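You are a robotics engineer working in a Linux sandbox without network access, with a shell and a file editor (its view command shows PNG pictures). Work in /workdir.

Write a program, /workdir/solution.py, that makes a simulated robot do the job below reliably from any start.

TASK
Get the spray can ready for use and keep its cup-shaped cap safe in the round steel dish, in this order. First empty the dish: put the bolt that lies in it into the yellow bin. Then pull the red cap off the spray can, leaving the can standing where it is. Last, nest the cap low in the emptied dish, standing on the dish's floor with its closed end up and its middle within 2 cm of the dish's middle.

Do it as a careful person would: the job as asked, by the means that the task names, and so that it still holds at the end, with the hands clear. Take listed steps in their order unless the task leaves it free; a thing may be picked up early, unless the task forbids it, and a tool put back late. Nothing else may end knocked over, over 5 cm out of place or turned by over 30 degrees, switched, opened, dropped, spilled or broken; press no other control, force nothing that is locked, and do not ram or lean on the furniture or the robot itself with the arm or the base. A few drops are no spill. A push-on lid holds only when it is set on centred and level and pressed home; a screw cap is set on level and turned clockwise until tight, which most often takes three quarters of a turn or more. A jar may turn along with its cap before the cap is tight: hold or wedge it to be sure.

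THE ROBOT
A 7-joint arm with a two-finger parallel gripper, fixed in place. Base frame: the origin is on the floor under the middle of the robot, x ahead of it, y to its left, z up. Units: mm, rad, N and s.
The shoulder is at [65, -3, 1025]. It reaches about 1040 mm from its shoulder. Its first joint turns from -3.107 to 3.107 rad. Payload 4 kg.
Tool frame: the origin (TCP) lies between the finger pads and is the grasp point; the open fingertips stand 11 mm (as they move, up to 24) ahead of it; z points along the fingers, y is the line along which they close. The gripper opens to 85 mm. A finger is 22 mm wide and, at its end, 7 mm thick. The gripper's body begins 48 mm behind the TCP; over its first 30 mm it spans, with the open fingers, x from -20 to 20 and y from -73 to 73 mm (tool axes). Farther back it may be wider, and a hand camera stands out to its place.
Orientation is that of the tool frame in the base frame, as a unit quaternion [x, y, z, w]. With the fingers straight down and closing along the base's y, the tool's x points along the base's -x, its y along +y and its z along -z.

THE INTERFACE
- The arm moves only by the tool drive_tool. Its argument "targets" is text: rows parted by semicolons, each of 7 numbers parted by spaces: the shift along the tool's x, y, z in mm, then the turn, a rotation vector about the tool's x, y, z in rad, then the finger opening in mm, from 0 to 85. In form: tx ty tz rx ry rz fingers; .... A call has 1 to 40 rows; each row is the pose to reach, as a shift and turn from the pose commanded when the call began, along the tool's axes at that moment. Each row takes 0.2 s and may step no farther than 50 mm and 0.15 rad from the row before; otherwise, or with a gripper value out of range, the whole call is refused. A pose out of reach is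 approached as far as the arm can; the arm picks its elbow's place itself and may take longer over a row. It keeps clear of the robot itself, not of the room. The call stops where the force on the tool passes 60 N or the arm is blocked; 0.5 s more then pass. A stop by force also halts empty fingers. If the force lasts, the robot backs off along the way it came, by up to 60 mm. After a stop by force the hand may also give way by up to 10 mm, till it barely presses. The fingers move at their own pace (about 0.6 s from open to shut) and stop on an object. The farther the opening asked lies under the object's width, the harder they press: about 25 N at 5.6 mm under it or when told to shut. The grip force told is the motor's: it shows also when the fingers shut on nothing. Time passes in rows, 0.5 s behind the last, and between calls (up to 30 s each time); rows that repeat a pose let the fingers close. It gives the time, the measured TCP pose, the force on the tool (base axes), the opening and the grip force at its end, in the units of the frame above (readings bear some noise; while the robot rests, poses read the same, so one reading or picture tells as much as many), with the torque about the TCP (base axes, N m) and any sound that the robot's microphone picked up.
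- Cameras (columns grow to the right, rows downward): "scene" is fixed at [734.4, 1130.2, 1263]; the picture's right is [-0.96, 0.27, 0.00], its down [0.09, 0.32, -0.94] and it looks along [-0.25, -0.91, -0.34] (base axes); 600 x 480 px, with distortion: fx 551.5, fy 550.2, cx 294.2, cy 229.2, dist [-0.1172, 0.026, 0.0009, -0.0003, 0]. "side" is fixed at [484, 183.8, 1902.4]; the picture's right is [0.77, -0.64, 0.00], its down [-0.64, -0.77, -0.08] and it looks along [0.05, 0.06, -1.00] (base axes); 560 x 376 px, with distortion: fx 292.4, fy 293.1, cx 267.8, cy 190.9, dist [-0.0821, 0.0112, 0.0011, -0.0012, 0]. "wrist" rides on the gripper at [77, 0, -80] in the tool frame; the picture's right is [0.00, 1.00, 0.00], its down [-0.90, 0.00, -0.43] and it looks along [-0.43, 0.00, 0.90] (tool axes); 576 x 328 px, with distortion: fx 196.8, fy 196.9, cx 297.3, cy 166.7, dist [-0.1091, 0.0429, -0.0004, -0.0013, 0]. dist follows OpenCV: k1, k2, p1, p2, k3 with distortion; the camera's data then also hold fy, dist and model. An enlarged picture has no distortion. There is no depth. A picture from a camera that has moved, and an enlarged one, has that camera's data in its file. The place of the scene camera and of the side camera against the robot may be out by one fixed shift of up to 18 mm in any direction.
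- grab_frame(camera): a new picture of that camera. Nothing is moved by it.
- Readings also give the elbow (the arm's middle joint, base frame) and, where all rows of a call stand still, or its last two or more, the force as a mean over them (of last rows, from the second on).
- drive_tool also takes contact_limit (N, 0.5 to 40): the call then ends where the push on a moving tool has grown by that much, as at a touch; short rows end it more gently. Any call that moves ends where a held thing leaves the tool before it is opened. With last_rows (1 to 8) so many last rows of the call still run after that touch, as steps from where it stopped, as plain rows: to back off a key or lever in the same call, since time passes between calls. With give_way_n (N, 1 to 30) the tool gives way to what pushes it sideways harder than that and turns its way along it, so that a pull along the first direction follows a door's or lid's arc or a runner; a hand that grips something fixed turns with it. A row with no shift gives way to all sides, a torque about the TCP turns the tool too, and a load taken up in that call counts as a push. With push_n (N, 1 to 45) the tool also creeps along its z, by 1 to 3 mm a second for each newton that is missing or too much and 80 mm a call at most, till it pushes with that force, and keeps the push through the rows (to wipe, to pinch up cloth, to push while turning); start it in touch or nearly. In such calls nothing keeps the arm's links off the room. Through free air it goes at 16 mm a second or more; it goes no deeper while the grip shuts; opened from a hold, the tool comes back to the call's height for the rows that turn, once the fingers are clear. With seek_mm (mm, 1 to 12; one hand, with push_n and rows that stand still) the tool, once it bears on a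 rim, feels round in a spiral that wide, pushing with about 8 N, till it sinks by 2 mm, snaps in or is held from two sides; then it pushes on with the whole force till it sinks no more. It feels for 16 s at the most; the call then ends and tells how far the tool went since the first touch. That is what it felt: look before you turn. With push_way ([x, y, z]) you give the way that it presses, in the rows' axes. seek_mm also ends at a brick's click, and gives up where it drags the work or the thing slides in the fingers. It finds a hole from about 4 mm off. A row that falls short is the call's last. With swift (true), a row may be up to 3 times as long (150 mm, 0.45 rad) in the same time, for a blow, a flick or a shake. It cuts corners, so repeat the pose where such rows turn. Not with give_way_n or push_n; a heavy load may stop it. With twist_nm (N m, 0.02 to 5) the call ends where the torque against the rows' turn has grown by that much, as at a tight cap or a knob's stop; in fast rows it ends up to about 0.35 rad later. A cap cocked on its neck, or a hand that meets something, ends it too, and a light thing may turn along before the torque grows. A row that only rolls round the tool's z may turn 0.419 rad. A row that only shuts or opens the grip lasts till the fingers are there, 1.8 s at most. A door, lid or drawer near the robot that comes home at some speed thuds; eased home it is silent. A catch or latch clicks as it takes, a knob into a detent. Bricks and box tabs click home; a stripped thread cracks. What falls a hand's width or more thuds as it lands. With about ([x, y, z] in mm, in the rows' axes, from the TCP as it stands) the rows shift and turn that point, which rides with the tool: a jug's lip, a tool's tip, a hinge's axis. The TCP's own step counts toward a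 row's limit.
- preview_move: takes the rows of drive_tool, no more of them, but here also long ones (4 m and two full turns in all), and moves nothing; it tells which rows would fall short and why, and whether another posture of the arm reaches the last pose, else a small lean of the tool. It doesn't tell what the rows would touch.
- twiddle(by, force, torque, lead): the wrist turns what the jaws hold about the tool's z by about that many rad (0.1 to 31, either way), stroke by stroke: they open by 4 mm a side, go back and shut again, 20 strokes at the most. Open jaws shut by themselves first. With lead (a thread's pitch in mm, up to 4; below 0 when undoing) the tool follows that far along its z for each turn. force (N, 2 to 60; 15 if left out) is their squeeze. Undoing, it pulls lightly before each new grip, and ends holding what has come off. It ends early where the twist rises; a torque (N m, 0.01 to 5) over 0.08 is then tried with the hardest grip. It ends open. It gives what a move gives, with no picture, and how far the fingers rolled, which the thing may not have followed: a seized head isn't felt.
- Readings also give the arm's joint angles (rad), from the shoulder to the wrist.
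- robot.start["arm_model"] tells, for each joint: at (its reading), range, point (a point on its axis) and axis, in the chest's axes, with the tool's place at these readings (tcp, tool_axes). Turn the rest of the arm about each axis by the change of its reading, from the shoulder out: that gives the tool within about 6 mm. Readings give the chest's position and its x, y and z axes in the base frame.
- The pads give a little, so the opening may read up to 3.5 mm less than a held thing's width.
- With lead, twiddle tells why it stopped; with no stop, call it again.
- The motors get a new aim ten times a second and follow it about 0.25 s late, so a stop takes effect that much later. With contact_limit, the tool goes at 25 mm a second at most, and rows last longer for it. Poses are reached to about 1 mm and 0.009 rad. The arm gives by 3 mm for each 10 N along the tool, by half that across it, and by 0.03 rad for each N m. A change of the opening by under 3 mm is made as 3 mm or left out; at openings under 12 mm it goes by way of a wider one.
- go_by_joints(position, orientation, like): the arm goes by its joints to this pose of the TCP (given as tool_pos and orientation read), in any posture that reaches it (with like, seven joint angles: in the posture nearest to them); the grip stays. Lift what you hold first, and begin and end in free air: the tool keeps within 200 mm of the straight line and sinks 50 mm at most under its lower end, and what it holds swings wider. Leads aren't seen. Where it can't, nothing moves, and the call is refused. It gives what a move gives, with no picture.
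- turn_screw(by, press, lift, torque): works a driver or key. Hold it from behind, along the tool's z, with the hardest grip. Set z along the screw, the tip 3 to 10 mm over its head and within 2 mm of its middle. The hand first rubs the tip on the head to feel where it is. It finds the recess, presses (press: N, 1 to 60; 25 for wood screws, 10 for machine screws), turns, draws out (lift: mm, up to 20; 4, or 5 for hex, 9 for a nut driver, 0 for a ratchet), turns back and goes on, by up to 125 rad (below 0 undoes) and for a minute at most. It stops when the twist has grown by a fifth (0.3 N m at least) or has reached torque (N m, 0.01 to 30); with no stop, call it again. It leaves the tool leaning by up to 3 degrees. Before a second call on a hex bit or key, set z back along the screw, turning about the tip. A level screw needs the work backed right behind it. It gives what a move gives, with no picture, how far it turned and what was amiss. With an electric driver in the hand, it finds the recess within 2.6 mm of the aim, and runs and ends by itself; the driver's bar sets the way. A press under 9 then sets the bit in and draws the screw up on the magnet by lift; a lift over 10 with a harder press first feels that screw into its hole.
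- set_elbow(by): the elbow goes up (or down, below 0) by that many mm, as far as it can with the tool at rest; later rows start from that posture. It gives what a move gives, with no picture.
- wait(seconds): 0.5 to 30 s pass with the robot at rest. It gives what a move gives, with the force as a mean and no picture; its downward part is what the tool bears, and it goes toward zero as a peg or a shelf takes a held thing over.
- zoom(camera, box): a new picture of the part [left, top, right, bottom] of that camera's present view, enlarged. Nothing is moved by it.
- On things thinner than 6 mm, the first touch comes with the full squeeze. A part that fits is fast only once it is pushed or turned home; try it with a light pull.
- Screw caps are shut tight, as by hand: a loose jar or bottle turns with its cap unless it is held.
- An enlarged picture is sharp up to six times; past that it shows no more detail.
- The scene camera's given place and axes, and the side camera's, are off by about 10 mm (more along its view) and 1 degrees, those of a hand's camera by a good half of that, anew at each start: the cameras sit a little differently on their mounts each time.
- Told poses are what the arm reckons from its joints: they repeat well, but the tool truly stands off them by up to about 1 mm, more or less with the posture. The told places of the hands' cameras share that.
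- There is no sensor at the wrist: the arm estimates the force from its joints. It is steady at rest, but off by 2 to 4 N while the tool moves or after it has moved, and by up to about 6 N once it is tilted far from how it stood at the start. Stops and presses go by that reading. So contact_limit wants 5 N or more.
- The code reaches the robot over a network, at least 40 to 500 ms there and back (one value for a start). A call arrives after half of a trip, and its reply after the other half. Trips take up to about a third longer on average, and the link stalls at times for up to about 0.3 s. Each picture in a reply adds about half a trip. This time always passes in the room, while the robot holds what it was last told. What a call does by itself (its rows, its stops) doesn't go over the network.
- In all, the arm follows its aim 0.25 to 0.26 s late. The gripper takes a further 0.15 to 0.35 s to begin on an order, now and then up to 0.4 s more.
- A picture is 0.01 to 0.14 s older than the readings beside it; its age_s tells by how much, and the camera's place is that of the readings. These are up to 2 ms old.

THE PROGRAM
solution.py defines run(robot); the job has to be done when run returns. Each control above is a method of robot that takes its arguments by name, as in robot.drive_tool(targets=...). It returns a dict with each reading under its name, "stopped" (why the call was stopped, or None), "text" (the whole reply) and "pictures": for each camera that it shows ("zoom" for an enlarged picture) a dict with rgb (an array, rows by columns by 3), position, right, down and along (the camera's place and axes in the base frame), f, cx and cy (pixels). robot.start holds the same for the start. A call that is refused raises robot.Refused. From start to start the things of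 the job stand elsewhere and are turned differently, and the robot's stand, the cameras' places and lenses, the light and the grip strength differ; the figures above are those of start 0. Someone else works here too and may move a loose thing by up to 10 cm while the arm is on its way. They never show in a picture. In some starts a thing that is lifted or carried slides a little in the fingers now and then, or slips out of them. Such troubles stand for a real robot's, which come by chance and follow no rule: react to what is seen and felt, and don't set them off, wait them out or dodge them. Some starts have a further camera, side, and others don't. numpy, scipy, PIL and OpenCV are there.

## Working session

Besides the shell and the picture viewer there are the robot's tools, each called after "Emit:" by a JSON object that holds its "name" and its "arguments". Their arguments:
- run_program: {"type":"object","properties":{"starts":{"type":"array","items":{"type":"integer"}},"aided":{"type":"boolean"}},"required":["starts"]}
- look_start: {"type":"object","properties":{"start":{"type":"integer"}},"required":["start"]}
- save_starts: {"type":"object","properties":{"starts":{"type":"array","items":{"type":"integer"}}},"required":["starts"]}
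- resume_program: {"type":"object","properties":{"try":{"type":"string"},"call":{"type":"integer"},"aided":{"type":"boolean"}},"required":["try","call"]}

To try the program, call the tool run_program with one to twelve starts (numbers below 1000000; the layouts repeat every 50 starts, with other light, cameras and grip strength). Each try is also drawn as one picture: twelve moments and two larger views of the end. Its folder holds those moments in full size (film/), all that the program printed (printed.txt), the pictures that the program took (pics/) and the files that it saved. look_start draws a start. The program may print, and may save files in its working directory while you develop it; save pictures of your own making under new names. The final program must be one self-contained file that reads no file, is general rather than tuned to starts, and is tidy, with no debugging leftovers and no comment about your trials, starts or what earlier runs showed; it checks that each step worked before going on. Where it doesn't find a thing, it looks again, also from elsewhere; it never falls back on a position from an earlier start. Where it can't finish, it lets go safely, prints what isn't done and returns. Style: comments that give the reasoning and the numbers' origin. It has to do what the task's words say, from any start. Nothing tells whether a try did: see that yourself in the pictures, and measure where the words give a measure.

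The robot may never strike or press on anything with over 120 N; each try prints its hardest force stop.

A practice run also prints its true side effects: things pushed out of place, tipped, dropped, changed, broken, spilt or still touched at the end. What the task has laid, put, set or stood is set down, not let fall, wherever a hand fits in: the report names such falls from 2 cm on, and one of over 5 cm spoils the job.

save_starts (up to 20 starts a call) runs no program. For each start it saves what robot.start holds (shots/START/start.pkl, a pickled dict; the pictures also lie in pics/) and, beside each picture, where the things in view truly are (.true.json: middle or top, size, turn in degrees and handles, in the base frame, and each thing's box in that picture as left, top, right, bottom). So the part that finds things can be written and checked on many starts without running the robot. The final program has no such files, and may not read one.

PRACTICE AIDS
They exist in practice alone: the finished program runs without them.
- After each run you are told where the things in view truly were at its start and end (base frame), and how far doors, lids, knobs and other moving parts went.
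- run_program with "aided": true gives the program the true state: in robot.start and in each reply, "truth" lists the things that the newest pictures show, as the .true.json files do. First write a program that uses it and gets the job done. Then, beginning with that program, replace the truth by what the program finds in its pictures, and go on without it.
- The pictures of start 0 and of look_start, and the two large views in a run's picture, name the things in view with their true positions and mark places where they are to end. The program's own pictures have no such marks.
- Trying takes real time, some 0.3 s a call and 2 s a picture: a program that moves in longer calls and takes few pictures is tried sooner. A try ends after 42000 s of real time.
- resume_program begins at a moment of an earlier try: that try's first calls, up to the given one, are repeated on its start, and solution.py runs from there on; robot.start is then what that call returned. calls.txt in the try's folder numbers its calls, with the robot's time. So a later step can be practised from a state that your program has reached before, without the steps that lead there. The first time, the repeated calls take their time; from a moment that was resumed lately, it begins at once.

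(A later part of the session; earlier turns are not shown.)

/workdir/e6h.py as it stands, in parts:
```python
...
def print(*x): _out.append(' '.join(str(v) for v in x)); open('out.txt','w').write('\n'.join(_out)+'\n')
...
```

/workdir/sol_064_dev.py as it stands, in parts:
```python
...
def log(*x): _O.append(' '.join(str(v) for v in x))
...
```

```bash
cd /workdir && cat src/b_view.py src/c_see.py; cat src/z_debug.py; cat dev/x_drop.py dev/lg.sh
```

```text
# ---------------------------------------------------------------- seeing

Lying = namedtuple("Lying", "place azimuth")     # a long thing's middle and the way its axis points
Fallen = namedtuple("Fallen", "place axis")      # the loose cap's middle and the way its closed end faces


class View:
    """An enlarged (so undistorted) picture of the hand camera, with the mount's error taken out."""

    def __init__(self, picture, p, R, opening, mount, cast):
        self.rgb = picture["rgb"] / cast.astype(np.float32)
        self.p, self.R, self.opening = p, R, opening
        self.eye = np.array(picture["position"]) + R @ mount[:3]
        self.axes = turn(R @ mount[3:]) @ np.column_stack([picture[k] for k in ("right", "down", "along")])
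        self.f, self.centre = picture["f"], np.array([picture["cx"], picture["cy"]])

    def pixels(self, points):
        d = (np.asarray(points) - self.eye) @ self.axes
        return self.f * d[..., :2] / np.maximum(d[..., 2:], 1.0) + self.centre

    def points(self, pixels, z):
        """Where the rays through the pixels meet the level z."""
        rays = ((np.asarray(pixels, float) - self.centre) / self.f) @ self.axes[:, :2].T + self.axes[:, 2]
        return self.eye + rays * (z - self.eye[2]) / np.minimum(rays[..., 2:], -0.05)

    def mm_per_pixel(self, point):
        return (point - self.eye) @ self.axes[:, 2] / self.f

    def mask(self, corners):
        """The pixels covered by the convex body with these corners."""
        hull = cv2.convexHull(np.clip(self.pixels(corners), -9999, 9999).astype(np.int32))
        return cv2.fillConvexPoly(np.zeros(self.rgb.shape[:2], np.uint8), hull, 1) > 0

    def hand_mask(self):
        """The pixels covered by the fingers, their links and the palm, with a margin."""
        inner, tip = self.opening / 2 - 1.5, fingertip(self.opening) + 1.5
        parts = [[(12, side * y, z) for y in (inner, inner + 16) for z in (tip, tip - 45)] for side in (1, -1)]
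        parts.append([(20, side * y, z) for side in (1, -1) for y, z in ((inner + 32, tip - 42), (80, -60), (80, -95))])
        return np.any([self.mask(self.p + np.vstack([part, np.multiply(part, [-1, 1, 1])]) @ self.R.T)
                       for part in parts], axis=0)


def sample(image, pixels):
    return ndimage.map_coordinates(image, [pixels[..., 1], pixels[..., 0]], order=1, mode="nearest")


def circle(radius, z=0.0, count=48):
    angles = np.linspace(0, 2 * np.pi, count, endpoint=False)
    return np.column_stack([radius * np.cos(angles), radius * np.sin(angles), np.full(count, z)])


# Edges of a wide open finger, from its pad's face: start, end, the way to the lighter side, samples.
PAD_EDGES = (((11, 1.4, -25), (11, 1.4, 6), (0, 1, 0), 12),             # light carrier and dark pad
             ((11, 6.5, -25), (11, 6.5, -8), (0, -1, 0), 8),            # light carrier and dark link
             ((7.3, 2.4, -26.4), (7.3, 5.5, -26.4), (1, 0, 0), 6),      # the carrier's rear end
             ((-11, 0, -12), (-11, 0, 7), (-1, 0, 0), 9),               # the pad's far edge, before the floor
             ((-6.7, 0, 11.3), (6.7, 0, 11.3), (0, 0, 1), 9))           # the pad's tip


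def find_mount(view):
    """The camera's shift and turn on its mount (tool axes) that lay PAD_EDGES on both fingers."""
    points = np.vstack([np.linspace(a, b, n) for a, b, _, n in PAD_EDGES]) + [0, view.opening / 2, 0]
    lighter = np.vstack([np.tile(way, (n, 1)) for _, _, way, n in PAD_EDGES])
    points, lighter = (np.vstack([v, v * [1, -1, 1]]) for v in (points, lighter))
    scale = view.mm_per_pixel(view.p)

    def contrast(image, shifts, rotation, width):
        def pixels(q):
            return view.pixels(view.eye + (view.p - view.eye + (q - shifts[:, None]) @ view.R.T) @ turn(view.R @ rotation))

        on = pixels(points)
        aside = pixels(points + 0.1 * lighter) - on
        aside *= width / scale / np.linalg.norm(aside, axis=-1, keepdims=True)
        return np.tanh(2 * (sample(image, on + aside) - sample(image, on - aside))).mean(axis=1)

    def blurred(width):
        return cv2.GaussianBlur(np.log(view.rgb.mean(axis=2) + 15), (0, 0), max(0.6, 0.7 * width / scale))

    shifts = np.mgrid[-18:19:1.5, -15:16:1.5, -27:28:1.5].reshape(3, -1).T
    x = np.append(shifts[np.argmax(contrast(blurred(1.2), shifts, np.zeros(3), 1.2))], np.zeros(3))
    for width in (1.0, 0.5):            # the turn is counted in 0.01 rad, about its usual size
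        image = blurred(width)
        fit = optimize.minimize(lambda x: 1e-3 * x[3:] @ x[3:] - contrast(image, x[None, :3], x[3:] / 100, width)[0],
                                x, options={"eps": 0.01, "maxiter": 60})
        x = fit.x
    return x / [1, 1, 1, 100, 100, 100] if fit.fun < -0.5 else None     # a true fit has a contrast near 0.7


# Coloured things are found by their outline: the hull of the thing's shape is laid on it.

def find_cast(view):
    """The camera's colour cast, from the nearly grey parts of the picture: ledge and floor."""
    tints = (view.rgb / np.maximum(view.rgb.mean(axis=2, keepdims=True), 1)).reshape(-1, 3)
    return np.median(tints[np.ptp(tints, axis=1) < 0.4], axis=0)


def colours(view):
    """Hue (0 for red, 0.47 for the orange mat, 0.75 for the bin), strength and depth of the warm colours."""
    r, g, b = cv2.GaussianBlur(view.rgb, (0, 0), 1.0).transpose(2, 0, 1)
    depth = r - np.minimum(g, b)
    return (g - b) / np.maximum(r - b, 1), depth / (r + 15), depth


def yellow_blobs(view):
    hue, strength, _ = colours(view)
    return blobs(view, (hue > 0.65) & (hue < 1.1) & (strength > 0.31), 1500)


def red_blobs(view):
    """All that is red, and then only the deeper red: the dish mirrors the cap in a dull one."""
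    hue, strength, depth = colours(view)
    red = (hue > -0.5) & (hue < 0.18) & (strength > 0.27)
    if red.any():
        for share in (0, 0.35, 0.5, 0.65):
            yield from blobs(view, red & (depth > share * np.percentile(depth[red], 95)), 200)


def hull_distance(pixels, corners):
    """Distance of the pixels from the convex hull of the corners, below zero inside."""
    hull = corners[cv2.convexHull(corners.astype(np.float32), returnPoints=False)[:, 0]]
    edges = np.roll(hull, -1, axis=0) - hull
    normals = edges[:, ::-1] * [1, -1] / np.maximum(np.linalg.norm(edges, axis=1, keepdims=True), 1e-9)
    return np.max(pixels @ normals.T - np.sum(hull * normals, axis=1), axis=1)


def blobs(view, mask, least):
    """The hull of each patch of the mask, largest first, with the free part of its outline.

    Where a patch meets the picture's border or the black hand, or is hollowed, its
    outline is that of whatever covers it and tells nothing of its own shape.
    """
    mask = cv2.morphologyEx(mask.astype(np.uint8), cv2.MORPH_OPEN, np.ones((3, 3), np.uint8))
    covered = cv2.dilate((view.hand_mask() & (mask == 0)).astype(np.uint8), np.ones((5, 5), np.uint8))
    covered[:3] = covered[-3:] = covered[:, :3] = covered[:, -3:] = 1
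    contours = cv2.findContours(mask, cv2.RETR_LIST, cv2.CHAIN_APPROX_NONE)[0]
    for contour in sorted(contours, key=lambda c: cv2.contourArea(c, oriented=True))[:6]:
        points = contour[:, 0]
        if -cv2.contourArea(contour, oriented=True) >= least:       # a hole's area has the other sign
            outline = points[(covered[points[:, 1], points[:, 0]] == 0) & (hull_distance(points, points) > -2)]
            if len(outline) > 20:
                yield cv2.convexHull(contour), outline[::len(outline) // 120 + 1].astype(float)


def fit_outline(view, hull, outline, shape, guesses):
    """Best (x, y, azimuth) of a shape, the mean misfit in mm, and how well the two overlap."""
    def corners(x):
        return shape @ turn(UP * x[2]).T + at(x, 0)

    best = min((optimize.least_squares(lambda x: hull_distance(outline, view.pixels(corners(x))), guess,
                                       loss="soft_l1", x_scale=[1, 1, 0.02], max_nfev=30)
                for guess in guesses), key=lambda fit: fit.cost)
    model, seen = view.mask(corners(best.x)), cv2.fillConvexPoly(np.zeros(view.rgb.shape[:2], np.uint8), hull, 1) > 0
    misfit = np.mean(np.abs(best.fun)) * view.mm_per_pixel(corners(best.x).mean(axis=0))
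    return best.x, misfit, np.sum(seen & model) / np.sum(seen | model)


def bin_frame(inset, z):
    return np.array([(a * (BIN_HALF_LENGTH - inset), b * (BIN_HALF_WIDTH - inset), z) for a in (1, -1) for b in (1, -1)])


# The bin's corners, as its yellow shows them.
BIN_SHAPE = np.vstack([bin_frame(1 + BIN_DRAFT, LEDGE), bin_frame(1, BIN_RIM)])

# The cap's red face about its middle, closed end up; the edge of that end is rounded.
CAP_SHAPE = np.vstack([circle(radius, CAP_HEIGHT / 2 - depth)
                       for radius, depth in ((27.7, 0), (31.4, 3), (31.9, 7), (31.6, CAP_HEIGHT + 1))])


def find_bin(view):
    for hull, outline in yellow_blobs(view):
        middle = view.points(hull[:, 0].mean(axis=0), LEDGE + 70)
        guesses = [at(middle, azimuth) for azimuth in np.arange(8) * np.pi / 8]
        x, misfit, overlap = fit_outline(view, hull, outline, BIN_SHAPE, guesses)
        note("bin", x, misfit, overlap)
        if misfit < 4 and overlap > 0.8:
            return Lying(at(x, LEDGE), x[2])
    return None


def bin_is_at(view, known):
    """Whether the yellow outline still lies where the known place puts it."""
    corners = view.pixels(BIN_SHAPE @ turn(UP * known.azimuth).T + at(known.place, 0))
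    for _, outline in yellow_blobs(view):
        misfit = np.percentile(np.abs(hull_distance(outline, corners)), 75) * view.mm_per_pixel(at(known.place, BIN_RIM))
        note("bin_is_at", misfit)
        return misfit < 5
    return False


def find_capped_can(view, near, span):
    """The cap's top on the can. The limits let a cap pass that sits loose and askew."""
    for hull, outline in red_blobs(view):
        middle = view.points(hull[:, 0].mean(axis=0), CAN_TOP - 15)
        if apart(middle, near) < span + 30:
            x, misfit, overlap = fit_outline(view, hull, outline, CAP_SHAPE + UP * (SEAM + CAP_HEIGHT / 2), [at(middle, 0)])
            note("capped", x, misfit, overlap)
            if misfit < 2.5 and overlap > 0.72 and apart(x, near) < span:
                return at(x, CAN_TOP)
    return None


def find_fallen_cap(view, near, span, floor_at):
    """The cap off the can, standing or on its side. Its outline does not tell which end is which."""
    on_side = CAP_SHAPE @ turn([0, np.pi / 2, 0]).T
    for hull, outline in red_blobs(view):
        middle = view.points(hull[:, 0].mean(axis=0), DISH_FLOOR + 25)
        if apart(middle, near) > span:
            continue
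        floor, fits = floor_at(middle), []
        for shape, z, azimuths in ((CAP_SHAPE, floor + CAP_HEIGHT / 2, [0]), (on_side, floor + CAP_RADIUS, np.arange(4) * np.pi / 4)):
            x, misfit, overlap = fit_outline(view, hull, outline, shape + UP * z, [at(middle, a) for a in azimuths])
            note("fallen", x, misfit, overlap)
            fits.append((misfit, overlap, Fallen(at(x, z), UP if shape is CAP_SHAPE else heading(x[2]))))
        misfit, overlap, cap = min(fits, key=lambda fit: fit[0])
        if misfit < 2.5 and overlap > 0.82:
            return cap
    return None


def is_hollow(view, middle, axis):
    """Whether the cap's end that faces along the axis is the open one, which is dark within."""
    across = np.linalg.svd(axis[None])[2][1:]
    rings = view.pixels([middle + axis * CAP_HEIGHT / 2 + circle(radius)[:, :2] @ across for radius in range(2, 35)])
    light = sample(view.rgb[..., 0], rings)
    inner, rim = light[:23], (light * (sample(colours(view)[1], rings) > 0.3))[26:].max(axis=0)
    note("hollow", axis, np.median(inner) / np.median(rim), np.percentile(inner, 10) / np.percentile(inner, 90))
    if axis[2]:                         # from above, a closed end is as light as its rim, a hollow half as light
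        return np.median(inner) < 0.7 * np.median(rim)
    return np.percentile(inner, 10) < 0.5 * np.percentile(inner, 90)        # from aside, its roof shades it


# Steel things have no colour of their own. They are found by their edges, in the
# picture laid flat on their level.

def flat_grid(middle, half, step):
    """A square of places round the middle, as complex numbers x + iy."""
    ticks = np.arange(-round(half / step), round(half / step) + 1) * step
    return middle[0] + ticks[None, :] + 1j * (middle[1] + ticks[:, None])


def flatten(view, image, grid, z):
    """The image as it lies on the grid's places at the level z; NaN where the picture ends."""
    pixels = view.pixels(np.stack([grid.real, grid.imag, np.full(grid.shape, z)], axis=-1)).astype(np.float32)
    return cv2.remap(image, pixels[..., 0], pixels[..., 1], cv2.INTER_LINEAR, borderValue=np.nan)


def edge_field(view, grid, z, hidden):
    """Edges on the level z: the size is 0 to 1, the phase twice the direction across the edge.

    Doubling the direction makes light-to-dark and dark-to-light alike, which reflections call for.
    An edge counts from three times the picture's grain. Also returns where the level can be seen.
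    """
    step = abs(grid[0, 1] - grid[0, 0])
    blur = max(0.8, 0.6 * step * view.f / (view.eye[2] - z))
    image = cv2.GaussianBlur(np.log(view.rgb[..., 1:].mean(axis=2) + 25), (0, 0), blur)
    image[hidden] = np.nan
    down, along = np.gradient(flatten(view, image, grid, z))
    seen = np.isfinite(along + down)
    gradient = np.where(seen, along + 1j * down, 0)
    grain = 3 * np.percentile(np.abs(gradient[seen]), 30) if seen.any() else 0
    return gradient ** 2 / (np.abs(gradient) ** 2 + grain ** 2 + 0.035 ** 2), seen


def peak(grid, score, near, span):
    score = np.where(np.abs(grid - complex(near[0], near[1])) <= span, score, -np.inf)
    best = np.unravel_index(np.argmax(score), score.shape)
    return np.array([grid[best].real, grid[best].imag]), score[best]


def find_rings(view, near, span, rings, step):
    """Middle of level circles (radius, z) round one axis, and the share of them that shows as edges."""
    widest = max(radius for radius, _ in rings) + 2 * step
    grid, offsets = flat_grid(near, span + widest, step), flat_grid((0, 0), widest, step)
    hidden, score = view.hand_mask(), 0
    for radius, z in rings:
        band = np.exp(-((np.abs(offsets) - radius) / step) ** 2)
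        field, ring = edge_field(view, grid, z, hidden)[0], band / band.sum() * np.exp(2j * np.angle(offsets))
        for part in (np.real, np.imag):
            score = score + cv2.filter2D(part(field).astype(np.float32), -1, part(ring).astype(np.float32))
    return peak(grid, score / len(rings), near, span)


def find_dish(view, near, span, least):
    """By the inner and outer edge of its rolled rim and the edge of its floor."""
    place, score = find_rings(view, near, span, ((71, DISH_RIM), (DISH_RADIUS, DISH_RIM), (DISH_FLOOR_RADIUS, DISH_FLOOR)), 1.5)
    note("dish", place, score)
    return at(place, DISH_RIM) if score > least else None


def find_bare_can(view, near, span):
    """By the valve's cup, the nozzle on it and the edge of the can's shoulder."""
    place, score = find_rings(view, near, span, ((14.5, LEDGE + 146), (8, LEDGE + 156), (31.5, LEDGE + 124)), 1.0)
    note("bare", place, score)
    return at(place, NOZZLE_TOP) if score > 0.27 else None


# The bolt's template was fitted to labelled pictures. The bolt in full view scores 1.75 or more;
# cracks, rims and other parts stay under 1.6, and all that is in the bare bin under 1.3.
BOLT_LIKELY, BOLT_SURE = 1.4, 1.62


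def wall_masks(view, dish, box, can):
    """The pixels covered by the dish's wall, and those covered by the bin's walls and the can.
    Rims, ribs, reflections and lettering look like shanks."""
    def walls(rim, foot, mouth, floor):
        return view.mask(np.vstack([rim, foot])) & ~(view.mask(mouth) & view.mask(floor))

    rings = ((75, DISH_RIM), (63, DISH_FLOOR), (68, DISH_RIM), (60, DISH_FLOOR))
    frames = ((-1, BIN_RIM), (BIN_DRAFT, LEDGE), (5, BIN_RIM), (BIN_DRAFT + 2, BIN_FLOOR))
    return (walls(*(at(dish, 0) + circle(*ring) for ring in rings)),
            walls(*(bin_frame(*frame) @ turn(UP * box.azimuth).T + at(box.place, 0) for frame in frames))
            | view.mask(at(can, 0) + np.vstack([circle(CAP_RADIUS + 4, z) for z in (LEDGE, CAN_TOP)])))


def find_bolt(view, near, span, floor, walls, least):
    """By a template that is turned all round: a straight, light shank with calm ground beside
    and beyond it, and a wider head at one end."""
    step = 0.8
    grid = flat_grid(near, span + 45, step)
    field, seen = edge_field(view, grid, floor + 7, view.hand_mask() | walls)
    lightness = flatten(view, np.log(view.rgb.min(axis=2) + 25), grid, floor + 7)
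    layers = np.dstack([np.abs(field) + 0.25 * ~seen, field.real, field.imag, np.nan_to_num(lightness)]).astype(np.float32)

    def zone(layer, x, y, length, width):
        """Mean of a box that lies at x along the bolt, toward its tip, and at y across it."""
        mean = cv2.blur(layer, (int(length / step) | 1, int(width / step) | 1))
        return np.roll(mean, (-round(y / step), -round(x / step)), axis=(0, 1))

    found, middle = [], complex(near[0], near[1])
    for azimuth in np.arange(48) * np.pi / 24:
        turning = cv2.getRotationMatrix2D((len(grid) // 2,) * 2, np.degrees(azimuth), 1)
        edges, real, imag, light = np.moveaxis(cv2.warpAffine(layers, turning, grid.shape), -1, 0)
        crosswise = real * np.cos(2 * azimuth) + imag * np.sin(2 * azimuth)
        lengthwise = edges - crosswise
        thirds = [zone(lengthwise, x, 0, 16, 11) for x in (-12, 4, 20)]
        gleam = zone(light, 4, 0, 46, 5) - np.maximum(*(zone(light, 4, y, 46, 4) for y in (-7.5, 7.5)))
        shank = 0.6 * np.min(thirds, axis=0) + 0.75 * np.mean(thirds, axis=0) + 0.6 * np.clip(gleam, -0.3, 0.3)
        head = 0.85 * np.minimum(*(zone(edges, -25, y, 9, 4) for y in (-8, 8))) + 0.45 * zone(crosswise, -25, 0, 12, 17)
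        beyond = 0.5 * zone(lengthwise, 38, 0, 10, 18) + 0.3 * zone(lengthwise, -40, 0, 10, 20)
        beside = (0.25 * np.maximum(*(zone(edges, -25, y, 10, 6) for y in (-15, 15)))
                  + 0.45 * np.maximum(*(zone(edges, 8, y, 44, 6) for y in (-13, 13))))
        place, score = peak(middle + (grid - middle) * np.exp(1j * azimuth), shank + head - beyond - beside, near, span)
        found.append((score, Lying(at(place, floor), azimuth)))
    score, bolt = max(found, key=lambda option: option[0])
    note("bolt", bolt.place[:2], bolt.azimuth, score)
    return bolt if score > least else None


def find_leaning_bolt(view, dish, walls):
    """The end of a bolt that leans on the dish's rim, from inside or outside. All other edges there run round."""
    grid = flat_grid(dish, DISH_RADIUS + 18, 0.8)
    field, _ = edge_field(view, grid, DISH_RIM + 5, view.hand_mask() | walls)
    offsets = grid - complex(dish[0], dish[1])
    ring = np.abs(np.abs(offsets) - DISH_RADIUS - 1) < 15
    angles = np.angle(offsets[ring])
    crossing = np.abs(field[ring]) - np.real(field[ring] * np.exp(-2j * angles))
    azimuths = np.arange(180) * np.pi / 90
    scores = [np.average(crossing, weights=np.abs(wrap(angles - azimuth)) * DISH_RADIUS < 9) for azimuth in azimuths]
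    azimuth, score = azimuths[np.argmax(scores)], max(scores) - np.median(scores)
    note("leaning", azimuth, score)
    # A bolt scores 0.17 at least, the bare rim seldom as much; a grasp at nothing does no harm.
    return Lying(at(dish, DISH_RIM) + DISH_RADIUS * heading(azimuth), azimuth) if score > 0.14 else None



# ---- development only
import pickle as _pk, sys as _sys, traceback as _tb
np.set_printoptions(precision=1,suppress=True,linewidth=220)
TRUTH={}; _L=[]; _O=[]; AXIS=[UP]
def log(*x): _O.append(' '.join(str(v) for v in x))
def note(*x): log('   NOTE',*[round(float(v),2) if isinstance(v,(float,np.floating)) else v for v in x])
def _where():
    f=_sys._getframe(2); s=[]
    while f and f.f_code.co_name not in('run','_run0'):
        n=f.f_code.co_name
        if n not in('follow','move','go','<listcomp>','g','_look'): s.append(n)
        f=f.f_back
    return s
class _Spy:
    def __init__(s,r): s.r=r; s.start=r.start; s.Refused=r.Refused; s.n=0; s.tr(r.start)
    def tr(s,rep):
        for t in rep.get('truth',[]) or []:
            o=TRUTH.get(t['name']); k='centre' if 'centre' in t else 'top'
            if o and np.linalg.norm(np.array(o[k][:2])-t[k][:2])>20 and t['name'] in('parts bin','parts dish','penetrating oil can'): log('   MOVED',t['name'],o[k],t[k],o.get('yaw'),t.get('yaw'))
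            TRUTH[t['name']]=t
    def __getattr__(s,name):
        def g(**kw):
            w=_where()
            try: rep=getattr(s.r,name)(**kw)
            except s.r.Refused as e: log('REFUSED',name,w,e); raise
            s.n+=1; s.tr(rep)
            if name=='zoom':
                J=_J[0]; log(s.n,'zoom','/'.join(w[1:3]))
                _L.append(dict(n=s.n,tag='/'.join(w[1:4]),pic={k:v for k,v in rep['pictures']['zoom'].items() if k!='rgb'},p=J.arm.p,R=J.arm.R,opening=J.arm.opening,mount=J.mount.copy(),cast=J.cast.copy(),truth=dict(TRUTH),box=kw['box'],cam=kw['camera'],axis=AXIS[0].copy(),known=dict(dish=J.dish,can=J.can,bin=J.bin and tuple(J.bin))))
            else:
                tt=lambda n:'%s/%s'%([int(v) for v in TRUTH[n]['centre']],TRUTH[n]['tilt']) if n in TRUTH else ''
                log(s.n,'%.0fs'%rep['time_s'],'/'.join(w[:2]),np.array(rep['tool_pos']),'F',np.array(rep.get('mean force',rep['contact_force'])),'o',rep['opening'],rep['grasp_force'],'j',np.array(rep['joint angles']),
                    *(('b',tt('bolt')) if 'empty_dish' in w else ('l',tt('lid'),'c',tt('penetrating oil can'))),*[l for l in rep['text'].split('\n') if l.startswith('heard')],('STOP '+rep['stopped'][:60]) if rep['stopped'] else '')
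            return rep
        return g
_J=[]; _i0=Job.__init__
def _i1(s,r): _J.append(s); _i0(s,r)
Job.__init__=_i1
_run0=run
def run(robot):
    try: _run0(_Spy(robot))
    except Exception: log(_tb.format_exc()); print('CRASH',_tb.format_exc()[-400:])
    finally:
        open('out.txt','w').write('\n'.join(_O)+'\n'); _pk.dump(_L,open('log.pkl','wb'))
_fo=Arm.follow; _LEFT=dict(bolt=NB,cap=NC); _RNG=[None]
def _follow(s,poses,grip=None,**o):
    w=_where(); k='bolt' if 'empty_dish' in w else 'cap'
    if _RNG[0] is None: _RNG[0]=np.random.default_rng(SEED+int(s.p.sum()*10))
    if s.holding and 'carry' in w and len(poses)>5 and _LEFT[k]>0:
        _LEFT[k]-=1; n=int(_RNG[0].integers(0,int(len(poses)*.75))); p0,R0=s.aim
        rows=[" ".join("%.4f"%v for v in (*(R0.T@(p-p0)),*rotvec(R0.T@R),s.grip if i<n else s.opening+8)) for i,(p,R) in enumerate(poses[:n+5])]
        s._read(s.robot.drive_tool(targets=";".join(rows))); s.aim=s.p,s.R; log('   DROP',k,n,len(poses))
        _fo(s,[s.aim]*4); return 'left the tool'
    return _fo(s,poses,grip,**o)
Arm.follow=_follow
#!/bin/bash
# lg.sh run from to
grep -v MOVED runs/$1/out.txt | awk -v a=$2 -v b=$3 '$1>=a && $1<=b' | sed -E 's/ j \[[^]]*\]//; s/ +/ /g; s/STOP stopped in row/S/; s/\[ /[/g' | cut -c1-${4:-165} | head -60
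```

```bash
cd /workdir && grep -v MOVED runs/065_start63/out.txt | sed -E 's/ j \[[^]]*\]//; s/ +/ /g; s/STOP stopped in row/S/; s/\[ /[/g' | cut -c1-175 | sed -n 75,215p
```

```text
59 107s _follow/carry [578.4 347.7 872.1] F [-0.1 1.9 -1.6] o 56.0 0.0 l [533, 428, 803]/180 c [629, 528, 861]/0 
60 108s _follow/carry [578.4 347.7 872.1] F [-0.2 1.9 -1.6] o 56.0 0.0 l [533, 428, 803]/180 c [629, 528, 861]/0 
61 110s _follow/rise [578.6 347.7 1039.4] F [-1.1 1.9 -2.4] o 56.0 0.1 l [533, 428, 803]/180 c [629, 528, 861]/0 
62 115s swing/stand_over [561.2 466.8 1108.4] F [-0.1 -0.4 0.1] o 56.0 0.0 l [533, 428, 803]/180 c [629, 528, 861]/0 
63 117s _follow/swing [561.2 465.8 1110.1] F [-2.5 0.4 -1.6] o 84.8 0.1 l [533, 428, 803]/180 c [629, 528, 861]/0 
64 zoom locate_can/keep_cap
 NOTE capped [547.2 443.3 0.6] 9.1 0.62
 NOTE capped [547.2 443.3 0.6] 9.1 0.62
 NOTE capped [565.8 459.8 -0.6] 9.33 0.46
 NOTE capped [567.7 461. -0.1] 4.68 0.29
 NOTE bare [632.4 530.7] 0.64
65 121s swing/stand_over [457.9 166.9 1049.7] F [-1. 1.8 0.3] o 84.8 0.0 l [533, 428, 803]/180 c [629, 528, 861]/0 
66 122s _follow/swing [458.2 167.2 1049.3] F [-1.4 0.9 0.2] o 84.8 0.0 l [533, 428, 803]/180 c [629, 528, 861]/0 
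67 zoom locate_dish/keep_cap
 NOTE dish [538.5 199. ] 0.5
68 125s swing/stand_over [499.2 295.7 1129.1] F [-0.1 0.1 0.7] o 84.8 0.1 l [533, 428, 803]/180 c [629, 528, 861]/0 
69 126s _follow/swing [499.6 294.3 1128.8] F [-1.4 0.2 -0.2] o 84.8 0.1 l [533, 428, 803]/180 c [629, 528, 861]/0 
70 zoom search_cap/keep_cap
 NOTE fallen [537.9 431. 0. ] 0.78 0.95
 NOTE fallen [537.7 429.3 1.6] 2.31 0.88
71 128s swing/stand_over [473.8 372.4 1049.4] F [-2.6 -0.1 1.9] o 84.8 0.0 l [533, 428, 803]/180 c [629, 528, 861]/0 
72 129s _follow/swing [472.4 373.3 1049.8] F [-1. -0.9 0.8] o 84.8 0.0 l [533, 428, 803]/180 c [629, 528, 861]/0 
73 zoom search_cap/keep_cap
 NOTE fallen [537.7 430.2 0.5] 1.45 0.91
 NOTE fallen [537.6 430.2 0.8] 3.11 0.83
 NOTE hollow [0. 0. 1.] 0.45 0.65
74 135s swing/hover [510.1 386.1 1041.5] F [-1. 0. 0.6] o 84.8 0.0 l [533, 428, 803]/180 c [629, 528, 861]/0 
75 136s _follow/swing [509.7 386.9 1040.9] F [-0.6 1.4 -1.1] o 84.8 0.1 l [533, 428, 803]/180 c [629, 528, 861]/0 
76 137s _follow/hover [519.7 403.6 985.6] F [-1.3 2.3 -0.9] o 84.8 0.1 l [533, 428, 803]/180 c [629, 528, 861]/0 
77 143s _follow/fetch_cap [537.7 431.8 867.4] F [-1.6 -1. -0.1] o 82.0 0.0 l [533, 428, 803]/180 c [629, 528, 861]/0 
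78 146s _follow/fetch_cap [536.9 431.2 807.1] F [-0.5 1.2 1.4] o 82.0 0.1 l [533, 428, 803]/180 c [629, 528, 861]/0 
79 148s _follow/fingers [536.8 431.7 808.5] F [-0.9 1.9 2.7] o 59.5 17.1 l [538, 430, 803]/180 c [629, 528, 861]/0 
80 152s _follow/carry [538.7 199.6 875.7] F [-0.3 1.1 -1.5] o 59.5 16.9 l [537, 205, 874]/90 c [629, 528, 861]/0 
81 153s _follow/touch_down [538.2 200.4 855.9] F [-1.5 0.6 -0.6] o 59.5 17.1 l [537, 206, 854]/90 c [629, 528, 861]/0 
82 156s _follow/touch_down [538.3 200.4 828.7] F [-0.4 0.1 0.3] o 59.5 17.1 l [537, 206, 827]/90 c [629, 528, 861]/0 S 8: the force on the tool changed by as much a
83 157s _follow/set_in_dish [538.1 201.6 829.6] F [-0.7 0.5 -1.3] o 59.5 17.0 l [537, 207, 828]/90 c [629, 528, 861]/0 
84 159s _follow/fingers [538.2 201.5 829.7] F [-0.7 0.5 -1.2] o 75.5 0.0 l [538, 207, 827]/90 c [629, 528, 861]/0 
85 160s _follow/set_in_dish [538.1 201.8 888.7] F [-1.1 1.1 0.8] o 75.5 0.1 l [538, 207, 827]/90 c [629, 528, 861]/0 
86 162s _follow/rise [538.4 200.6 1040.5] F [-0.4 -0.5 1.7] o 75.5 0.1 l [538, 207, 827]/90 c [629, 528, 861]/0 
87 168s swing/stand_over [562.7 466.6 1108.6] F [-1.1 0.9 -0.7] o 75.5 0.0 l [538, 207, 827]/90 c [629, 528, 861]/0 
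88 169s _follow/swing [562.9 465.9 1109.4] F [-0.6 1.5 -1. ] o 85.2 0.1 l [538, 207, 827]/90 c [629, 528, 861]/0 
89 zoom locate_can/keep_cap
 NOTE bare [632.4 530.7] 0.64
90 173s swing/stand_over [458.2 165.5 1049.6] F [-2. 1.3 0.9] o 85.2 0.2 l [538, 207, 827]/90 c [629, 528, 861]/0 
91 174s _follow/swing [458.3 165.9 1049.4] F [-2.5 0.5 0.6] o 85.2 0.1 l [538, 207, 827]/90 c [629, 528, 861]/0 
92 zoom locate_dish/keep_cap
 NOTE dish [540. 199.] 0.65
93 176s swing/stand_over [450. 164.7 1128.7] F [-1.4 -1.5 -0.1] o 85.2 0.0 l [538, 207, 827]/90 c [629, 528, 861]/0 
94 177s _follow/swing [450.8 164.6 1128.8] F [-1.8 -1.4 -0.1] o 85.2 0.1 l [538, 207, 827]/90 c [629, 528, 861]/0 
95 zoom search_cap/keep_cap
 NOTE fallen [545. 208.9 -0.6] 3.56 0.81
 NOTE fallen [544.8 208.6 1.9] 1.0 0.93
96 179s swing/stand_over [464.8 174.7 1048.6] F [-0.7 0. -0.1] o 85.2 0.0 l [538, 207, 827]/90 c [629, 528, 861]/0 
97 180s _follow/swing [464.9 174.7 1049.9] F [-0.9 0.4 0. ] o 85.2 0.1 l [538, 207, 827]/90 c [629, 528, 861]/0 
98 zoom search_cap/keep_cap
 NOTE fallen [542.4 206.7 -0.5] 3.46 0.8
 NOTE fallen [542.5 207.6 1.8] 0.54 0.96
99 187s swing/stand_over [611. -33.7 1040.4] F [-2.2 -0.1 -0.5] o 85.2 0.2 l [538, 207, 827]/90 c [629, 528, 861]/0 
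100 188s _follow/swing [610. -33.7 1042. ] F [-2.1 1.5 -1. ] o 85.2 0.1 l [538, 207, 827]/90 c [629, 528, 861]/0 
101 zoom search_cap/keep_cap
 NOTE hollow [0.3 -1. -0. ] 1.31 0.65
102 199s swing/hover [542.9 207.6 1040.3] F [-2.3 0.2 0.2] o 85.2 0.2 l [538, 207, 827]/90 c [629, 528, 861]/0 
103 200s _follow/swing [541.9 207.3 1041.5] F [-1.9 -1. 0.8] o 85.2 0.0 l [538, 207, 827]/90 c [629, 528, 861]/0 
104 201s _follow/hover [541.9 208. 986.5] F [-2.8 0.2 -0.4] o 85.2 0.2 l [538, 207, 827]/90 c [629, 528, 861]/0 
105 206s _follow/fetch_cap [542.6 207.7 891. ] F [-2.6 1.7 -1.1] o 82.5 0.1 l [538, 207, 827]/90 c [629, 528, 861]/0 
106 210s _follow/fetch_cap [541.9 207.5 832.2] F [-0.7 1.3 -0.1] o 82.5 0.1 l [538, 207, 827]/90 c [629, 528, 861]/0 
107 212s _follow/fingers [542.1 206.9 833.2] F [-1.1 0.2 1.7] o 59.5 16.8 l [541, 209, 826]/90 c [629, 528, 861]/0 
108 216s _follow/carry [539.3 197.9 867.6] F [-0.8 1.2 -0.3] o 59.5 17.2 l [541, 192, 866]/179 c [629, 528, 861]/0 
109 218s _follow/touch_down [539.4 199.1 848.2] F [-1.9 0.3 1.6] o 59.5 16.5 l [541, 193, 846]/179 c [629, 528, 861]/0 
110 220s _follow/touch_down [539.9 199.5 818.4] F [-1.4 1.1 0.8] o 59.5 16.8 l [542, 193, 817]/180 c [629, 528, 861]/0 S 9: the force on the tool changed by as much a
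111 221s _follow/set_in_dish [539.1 199.3 820.1] F [-1.2 0.6 0.1] o 59.5 16.5 l [541, 193, 818]/180 c [629, 528, 861]/0 
112 223s _follow/fingers [539.2 199.3 820. ] F [-1.2 0.6 0.2] o 76.0 0.1 l [541, 193, 817]/180 c [629, 528, 861]/0 
113 224s _follow/set_in_dish [539.7 199.1 880.4] F [-1.5 -1.3 -0.2] o 76.0 0.1 l [541, 193, 817]/180 c [629, 528, 861]/0 
114 226s _follow/rise [539.6 199.4 1041.9] F [-2. 2. 0.4] o 76.0 0.0 l [541, 193, 817]/180 c [629, 528, 861]/0 
115 232s swing/stand_over [562.9 466.5 1109.2] F [-0.5 -0.4 -1. ] o 76.0 0.1 l [541, 193, 817]/180 c [629, 528, 861]/0 
116 234s _follow/swing [561.7 466.3 1109.9] F [-1.4 -0.1 -1.3] o 85.2 0.1 l [541, 193, 817]/180 c [629, 528, 861]/0 
117 zoom locate_can/keep_cap
 NOTE bare [632.4 530.7] 0.64
118 238s swing/stand_over [459.3 166.4 1049.8] F [-0.3 0.6 1.1] o 85.2 0.0 l [541, 193, 817]/180 c [629, 528, 861]/0 
119 239s _follow/swing [459.8 165.2 1049.5] F [-0.5 0.6 1.1] o 85.2 0.0 l [541, 193, 817]/180 c [629, 528, 861]/0 
120 zoom locate_dish/keep_cap
 NOTE dish [540. 199.] 0.59
121 241s swing/stand_over [451.9 162.5 1129.5] F [-2.7 0.7 0.1] o 85.2 0.1 l [541, 193, 817]/180 c [629, 528, 861]/0 
122 242s _follow/swing [451.9 163.7 1129.4] F [-3.4 -0.4 -0.8] o 85.2 0.0 l [541, 193, 817]/180 c [629, 528, 861]/0 
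123 zoom search_cap/keep_cap
 NOTE fallen [548.2 193.7 -0.1] 0.74 0.94
 NOTE fallen [548.4 193.1 0.3] 2.71 0.84
124 244s swing/stand_over [467.3 161.4 1049.3] F [-2.2 0. 0. ] o 85.2 0.0 l [541, 193, 817]/180 c [629, 528, 861]/0 
125 245s _follow/swing [467.3 162.8 1050. ] F [-2.6 0.1 -0.1] o 85.2 0.0 l [541, 193, 817]/180 c [629, 528, 861]/0 
126 zoom search_cap/keep_cap
 NOTE fallen [546.4 193.9 0. ] 1.38 0.92
 NOTE fallen [546.3 193.6 0. ] 3.11 0.83
 NOTE hollow [0. 0. 1.] 0.41 0.63
REFUSED go_by_joints ['swing', 'hover', 'fetch_cap', 'keep_cap'] it found no way there; nothing moved
127 249s swing/swing [492.8 175.5 1044.8] F [-1.4 -0.7 2.4] o 85.2 0.0 l [541, 193, 817]/180 c [629, 528, 861]/0 
128 250s _follow/swing [493. 174.2 1046.5] F [-0.8 -0.6 2.4] o 85.2 0.1 l [541, 193, 817]/180 c [629, 528, 861]/0 
REFUSED go_by_joints ['swing', 'swing', 'hover', 'fetch_cap', 'keep_cap'] it found no way there; nothing moved
129 252s swing/swing [505.7 181.5 1043.3] F [-1.6 0.7 0.3] o 85.2 0.0 l [541, 193, 817]/180 c [629, 528, 861]/0 
130 253s _follow/swing [505.4 181.6 1043.3] F [-1.7 0.1 -1.1] o 85.2 0.0 l [541, 193, 817]/180 c [629, 528, 861]/0 
REFUSED go_by_joints ['swing', 'swing', 'swing', 'hover', 'fetch_cap', 'keep_cap'] it found no way there; nothing moved
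131 254s swing/swing [512. 184.4 1042.4] F [-0.9 0.6 -0.5] o 85.2 0.1 l [541, 193, 817]/180 c [629, 528, 861]/0 
132 255s _follow/swing [512.2 184.6 1042. ] F [-1. 0.7 -0.3] o 85.2 0.1 l [541, 193, 817]/180 c [629, 528, 861]/0 
REFUSED go_by_joints ['swing', 'swing', 'swing', 'swing', 'hover', 'fetch_cap', 'keep_cap'] it found no way there; nothing moved
133 256s _follow/swing [513.4 185.8 1041.7] F [-1.6 -0.3 0.4] o 85.2 0.1 l [541, 193, 817]/180 c [629, 528, 861]/0 
134 257s _follow/swing [513.6 185.9 1040.5] F [-1.3 -0.4 0.4] o 85.2 0.0 l [541, 193, 817]/180 c [629, 528, 861]/0 
135 258s _follow/swing [513.6 186. 1040.5] F [-1. -0.3 0.4] o 85.2 0.1 l [541, 193, 817]/180 c [629, 528, 861]/0 
136 259s _follow/swing [513. 185.9 1040.7] F [-0.9 0.5 1. ] o 85.2 0.1 l [541, 193, 817]/180 c [629, 528, 861]/0 
137 260s _follow/hover [537.3 192.5 985.1] F [-2. 0.5 0.8] o 85.2 0.1 l [541, 193, 817]/180 c [629, 528, 861]/0 
138 265s _follow/fetch_cap [546. 193.7 880. ] F [-0.6 -1.2 0.4] o 82.5 0.1 l [541, 193, 817]/180 c [629, 528, 861]/0 
139 268s _follow/fetch_cap [546.1 194.7 820.5] F [-0.7 0.9 1.1] o 82.5 0.1 l [541, 193, 817]/180 c [629, 528, 861]/0 
140 270s _follow/fingers [546.5 194.4 821.3] F [0.2 0.7 2.3] o 59.5 19.1 l [541, 196, 817]/179 c [629, 528, 861]/0 
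141 273s _follow/carry [539.3 198.8 876.3] F [-1.8 0.7 0. ] o 60.0 18.0 l [543, 197, 871]/94 c [629, 528, 861]/0 
142 275s _follow/touch_down [540.2 199.5 855.8] F [-2. 0.9 1.1] o 60.0 18.2 l [543, 198, 851]/94 c [629, 528, 861]/0 
143 277s _follow/touch_down [539.5 199.1 833.5] F [-2.2 1. 0.8] o 60.0 17.6 l [543, 197, 828]/94 c [629, 528, 861]/0 S 7: the force on the tool changed by as much a
144 278s _follow/touch_down [539.5 199.2 833.4] F [-1.3 1.5 1.1] o 60.0 18.4 l [543, 197, 828]/94 c [629, 528, 861]/0 S 2: the force on the tool changed by as much a
145 279s _follow/set_in_dish [539.4 199.2 834.4] F [-0.5 0.9 0.2] o 60.0 17.1 l [543, 198, 829]/94 c [629, 528, 861]/0 
146 281s _follow/fingers [539.3 199.4 834.3] F [-0.1 1. -0.4] o 76.0 0.0 l [538, 198, 827]/90 c [629, 528, 861]/0 
147 282s _follow/set_in_dish [539.7 200. 894. ] F [-1.5 -0.1 -1. ] o 76.0 0.0 l [538, 197, 827]/90 c [629, 528, 861]/0 
148 284s _follow/rise [539.6 198.8 1040.6] F [-1.8 1.6 -1.9] o 76.0 0.0 l [538, 197, 827]/90 c [629, 528, 861]/0 
149 290s swing/stand_over [562.4 466.5 1109.3] F [-2.9 0.5 -0.7] o 76.0 0.1 l [538, 197, 827]/90 c [629, 528, 861]/0 
150 291s _follow/swing [562.4 466.5 1109.2] F [-2.8 0.5 -0.7] o 85.2 0.0 l [538, 197, 827]/90 c [629, 528, 861]/0 
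151 zoom locate_can/keep_cap
 NOTE bare [632.4 530.7] 0.65
152 296s swing/stand_over [459.5 166.5 1049.9] F [-1.1 1.4 0.6] o 85.2 0.0 l [538, 197, 827]/90 c [629, 528, 861]/0 
153 296s _follow/swing [459.8 165. 1049.5] F [-1. 0.8 1.4] o 85.2 0.0 l [538, 197, 827]/90 c [629, 528, 861]/0 
154 zoom locate_dish/keep_cap
 NOTE dish [540. 200.5] 0.66
155 299s swing/stand_over [451.6 164. 1129.9] F [-1.1 0.5 0.3] o 85.2 0.0 l [538, 197, 827]/90 c [629, 528, 861]/0 
156 300s _follow/swing [451.9 163.4 1128.2] F [-1.5 1.5 0.3] o 85.2 0.1 l [538, 197, 827]/90 c [629, 528, 861]/0 
157 zoom search_cap/keep_cap
 NOTE fallen [544.8 197.8 -0.6] 3.27 0.82
 NOTE fallen [544.4 198.1 -0.5] 1.09 0.91
158 301s swing/stand_over [463.5 165.6 1049.3] F [-0.8 2.3 1.3] o 85.2 0.1 l [538, 197, 827]/90 c [629, 528, 861]/0 
159 302s _follow/swing [463.9 165.6 1050.2] F [-0.8 2.3 1.2] o 85.2 0.1 l [538, 197, 827]/90 c [629, 528, 861]/0 
160 zoom search_cap/keep_cap
 NOTE fallen [542.4 196.8 1.1] 3.43 0.81
 NOTE fallen [542.4 197.3 -0.5] 0.49 0.96
161 310s swing/stand_over [326.4 324.7 1041.3] F [0.5 -0.4 -0.1] o 85.2 0.1 l [538, 197, 827]/90 c [629, 528, 861]/0 
162 311s _follow/swing [326.6 324.4 1041.3] F [-0.9 0.8 0.1] o 85.2 0.0 l [538, 197, 827]/90 c [629, 528, 861]/0 
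163 zoom search_cap/keep_cap
 NOTE hollow [-0.9 0.5 -0. ] 0.98 0.52
```

```bash
cd /workdir && grep -E "hollow" runs/065_start63/out.txt | head -50; cat dev/pic.py; grep -B1 hollow runs/065_start63/out.txt | grep zoom | head -8; python dev/pic.py 065_start63 101 163
```

```text
   NOTE hollow [0. 0. 1.] 0.45 0.65
   NOTE hollow [ 0.3 -1.  -0. ] 1.31 0.65
   NOTE hollow [0. 0. 1.] 0.41 0.63
   NOTE hollow [-0.9  0.5 -0. ] 0.98 0.52
   NOTE hollow [0. 0. 1.] 0.42 0.66
   NOTE hollow [-0.2 -1.  -0. ] 1.14 0.63
   NOTE hollow [0. 0. 1.] 0.41 0.63
   NOTE hollow [-0.9  0.5 -0. ] 0.97 0.53
   NOTE hollow [0. 0. 1.] 0.42 0.65
   NOTE hollow [-0.2 -1.  -0. ] 1.15 0.63
   NOTE hollow [0. 0. 1.] 0.41 0.62
   NOTE hollow [-0.9  0.5 -0. ] 0.99 0.53
   NOTE hollow [0. 0. 1.] 0.42 0.65
   NOTE hollow [-0.2 -1.  -0. ] 1.17 0.62
   NOTE hollow [0. 0. 1.] 0.41 0.63
   NOTE hollow [-0.9  0.5 -0. ] 0.81 0.51
   NOTE hollow [-0.9  0.5 -0. ] 0.98 0.52
   NOTE hollow [0. 0. 1.] 0.41 0.65
   NOTE hollow [-0.2 -1.  -0. ] 1.15 0.62
   NOTE hollow [0. 0. 1.] 0.41 0.63
   NOTE hollow [-0.9  0.5 -0. ] 0.96 0.52
   NOTE hollow [0. 0. 1.] 0.42 0.65
   NOTE hollow [-0.2 -1.  -0. ] 1.18 0.63
   NOTE hollow [0. 0. 1.] 0.41 0.63
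   NOTE hollow [-0.9  0.5 -0. ] 0.93 0.52
   NOTE hollow [0. 0. 1.] 0.42 0.65
   NOTE hollow [-0.2 -1.  -0. ] 1.15 0.63
   NOTE hollow [0. 0. 1.] 0.41 0.62
   NOTE hollow [-0.9  0.5 -0. ] 1.02 0.53
   NOTE hollow [0. 0. 1.] 0.42 0.65
   NOTE hollow [-0.2 -1.  -0. ] 1.12 0.63
   NOTE hollow [0. 0. 1.] 0.41 0.63
   NOTE hollow [-0.9  0.5 -0. ] 1.03 0.52
   NOTE hollow [0. 0. 1.] 0.41 0.65
   NOTE hollow [-0.2 -1.  -0. ] 1.2 0.63
   NOTE hollow [0. 0. 1.] 0.41 0.62
   NOTE hollow [0. 0. 1.] 0.42 0.64
   NOTE hollow [-0.9  0.5 -0. ] 0.93 0.52
   NOTE hollow [0. 0. 1.] 0.42 0.65
   NOTE hollow [-0.2 -1.  -0. ] 1.17 0.64
   NOTE hollow [0. 0. 1.] 0.41 0.63
import sys,glob,pickle,cv2,numpy as np
run=sys.argv[1]; ns=[int(v) for v in sys.argv[2:]]
fs=sorted(glob.glob('runs/%s/pics/*zoom*.png'%run)); L=pickle.load(open('runs/%s/log.pkl'%run,'rb'))
ims=[]
for n in ns:
    i=[e['n'] for e in L].index(n); im=cv2.imread(fs[i]); s=420/im.shape[0]; ims.append(cv2.resize(im,None,fx=s,fy=s,interpolation=cv2.INTER_AREA)[:420])
cv2.imwrite('v/a.png',np.hstack(ims))
101 zoom search_cap/keep_cap
163 zoom search_cap/keep_cap
224 zoom search_cap/keep_cap
286 zoom search_cap/keep_cap
347 zoom search_cap/keep_cap
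409 zoom search_cap/keep_cap
476 zoom search_cap/keep_cap
538 zoom search_cap/keep_cap
```

View /workdir/v/a.png

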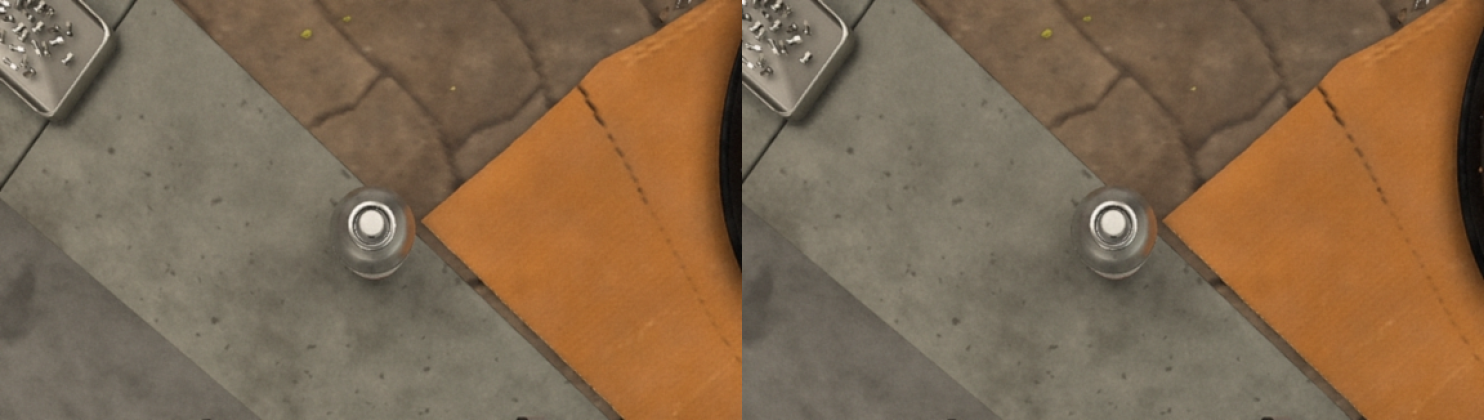

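```bash
cd /workdir && ls runs/065_start63/pics | grep png | wc -l; ls runs/065_start63/pics | grep png | head -8;  ls runs/065_start63/pics | grep png | tail -3; python -c "
import pickle
L=pickle.load(open('runs/065_start63/log.pkl','rb')); print(len(L)); print([(i,e['n']) for i,e in enumerate(L) if e['tag'].startswith('search_cap')][:14]); print([(i,e['n']) for i,e in enumerate(L) if e['tag'].startswith('search_cap')][-14:])"
```

```text
202
000_scene.png
000_side.png
000_wrist.png
004_zoom.png
005_zoom.png
009_zoom.png
013_zoom.png
014_zoom.png
978_zoom.png
981_zoom.png
999_zoom.png
199
[(15, 70), (16, 73), (19, 95), (20, 98), (21, 101), (24, 123), (25, 126), (28, 157), (29, 160), (30, 163), (33, 185), (34, 188), (37, 218), (38, 221)]
[(175, 1142), (176, 1145), (179, 1171), (180, 1174), (183, 1205), (184, 1208), (185, 1211), (188, 1233), (189, 1236), (192, 1266), (193, 1269), (194, 1272), (197, 1294), (198, 1297)]
```

```bash
cd /workdir && sed -i "s#fs=sorted(glob.glob('runs/%s/pics/\*zoom\*.png'%run))#fs=sorted(glob.glob('runs/%s/pics/*zoom*.png'%run),key=lambda f:int(f.split('/')[-1].split('_')[0]))#" dev/pic.py && python dev/pic.py 065_start63 101 163 126; ls dev; cat dev/x_flip.py
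```

```text
W.pkl
W2.pkl
boltall.pkl
boltres.pkl
data.py
epi.py
ev.sh
f.sh
fitw.py
h1.py
last.sh
lean_set.py
lg.sh
m.py
p1.py
p2.py
p3.py
p4.py
p5.py
p6.py
p7.py
p8.py
p9.py
padcal.pkl
pic.py
pry.py
refcal.pkl
refcal.py
slide.py
t_all.py
t_b3.py
t_bolt.py
t_bolt2.py
t_can.py
t_cap.py
t_col.py
t_dish.py
t_grasp.py
t_lean.py
t_lean2.py
t_pad.py
t_pad0.py
t_pad2.py
t_shape.py
t_under.py
tab.py
vlog.py
wl.sh
x1.py
x2.py
x3.py
x4.py
x_drop.py
x_flip.py
x_hold.py
x_lean.py
x_lean2.py
x_shuttle.py
x_wall.py
xh.py
_kc=Job.keep_cap
def kc(self):
    _kc(self); Job.keep_cap=_kc
    for _ in range(4):
        cap=self.search_cap(self.dish)
        if cap.axis[2]<0: break
        self.fetch_cap(Fallen(cap.place,-cap.axis)); self.rise(); self.arm.grip=85.
    _kc(self)
Job.keep_cap=kc
```

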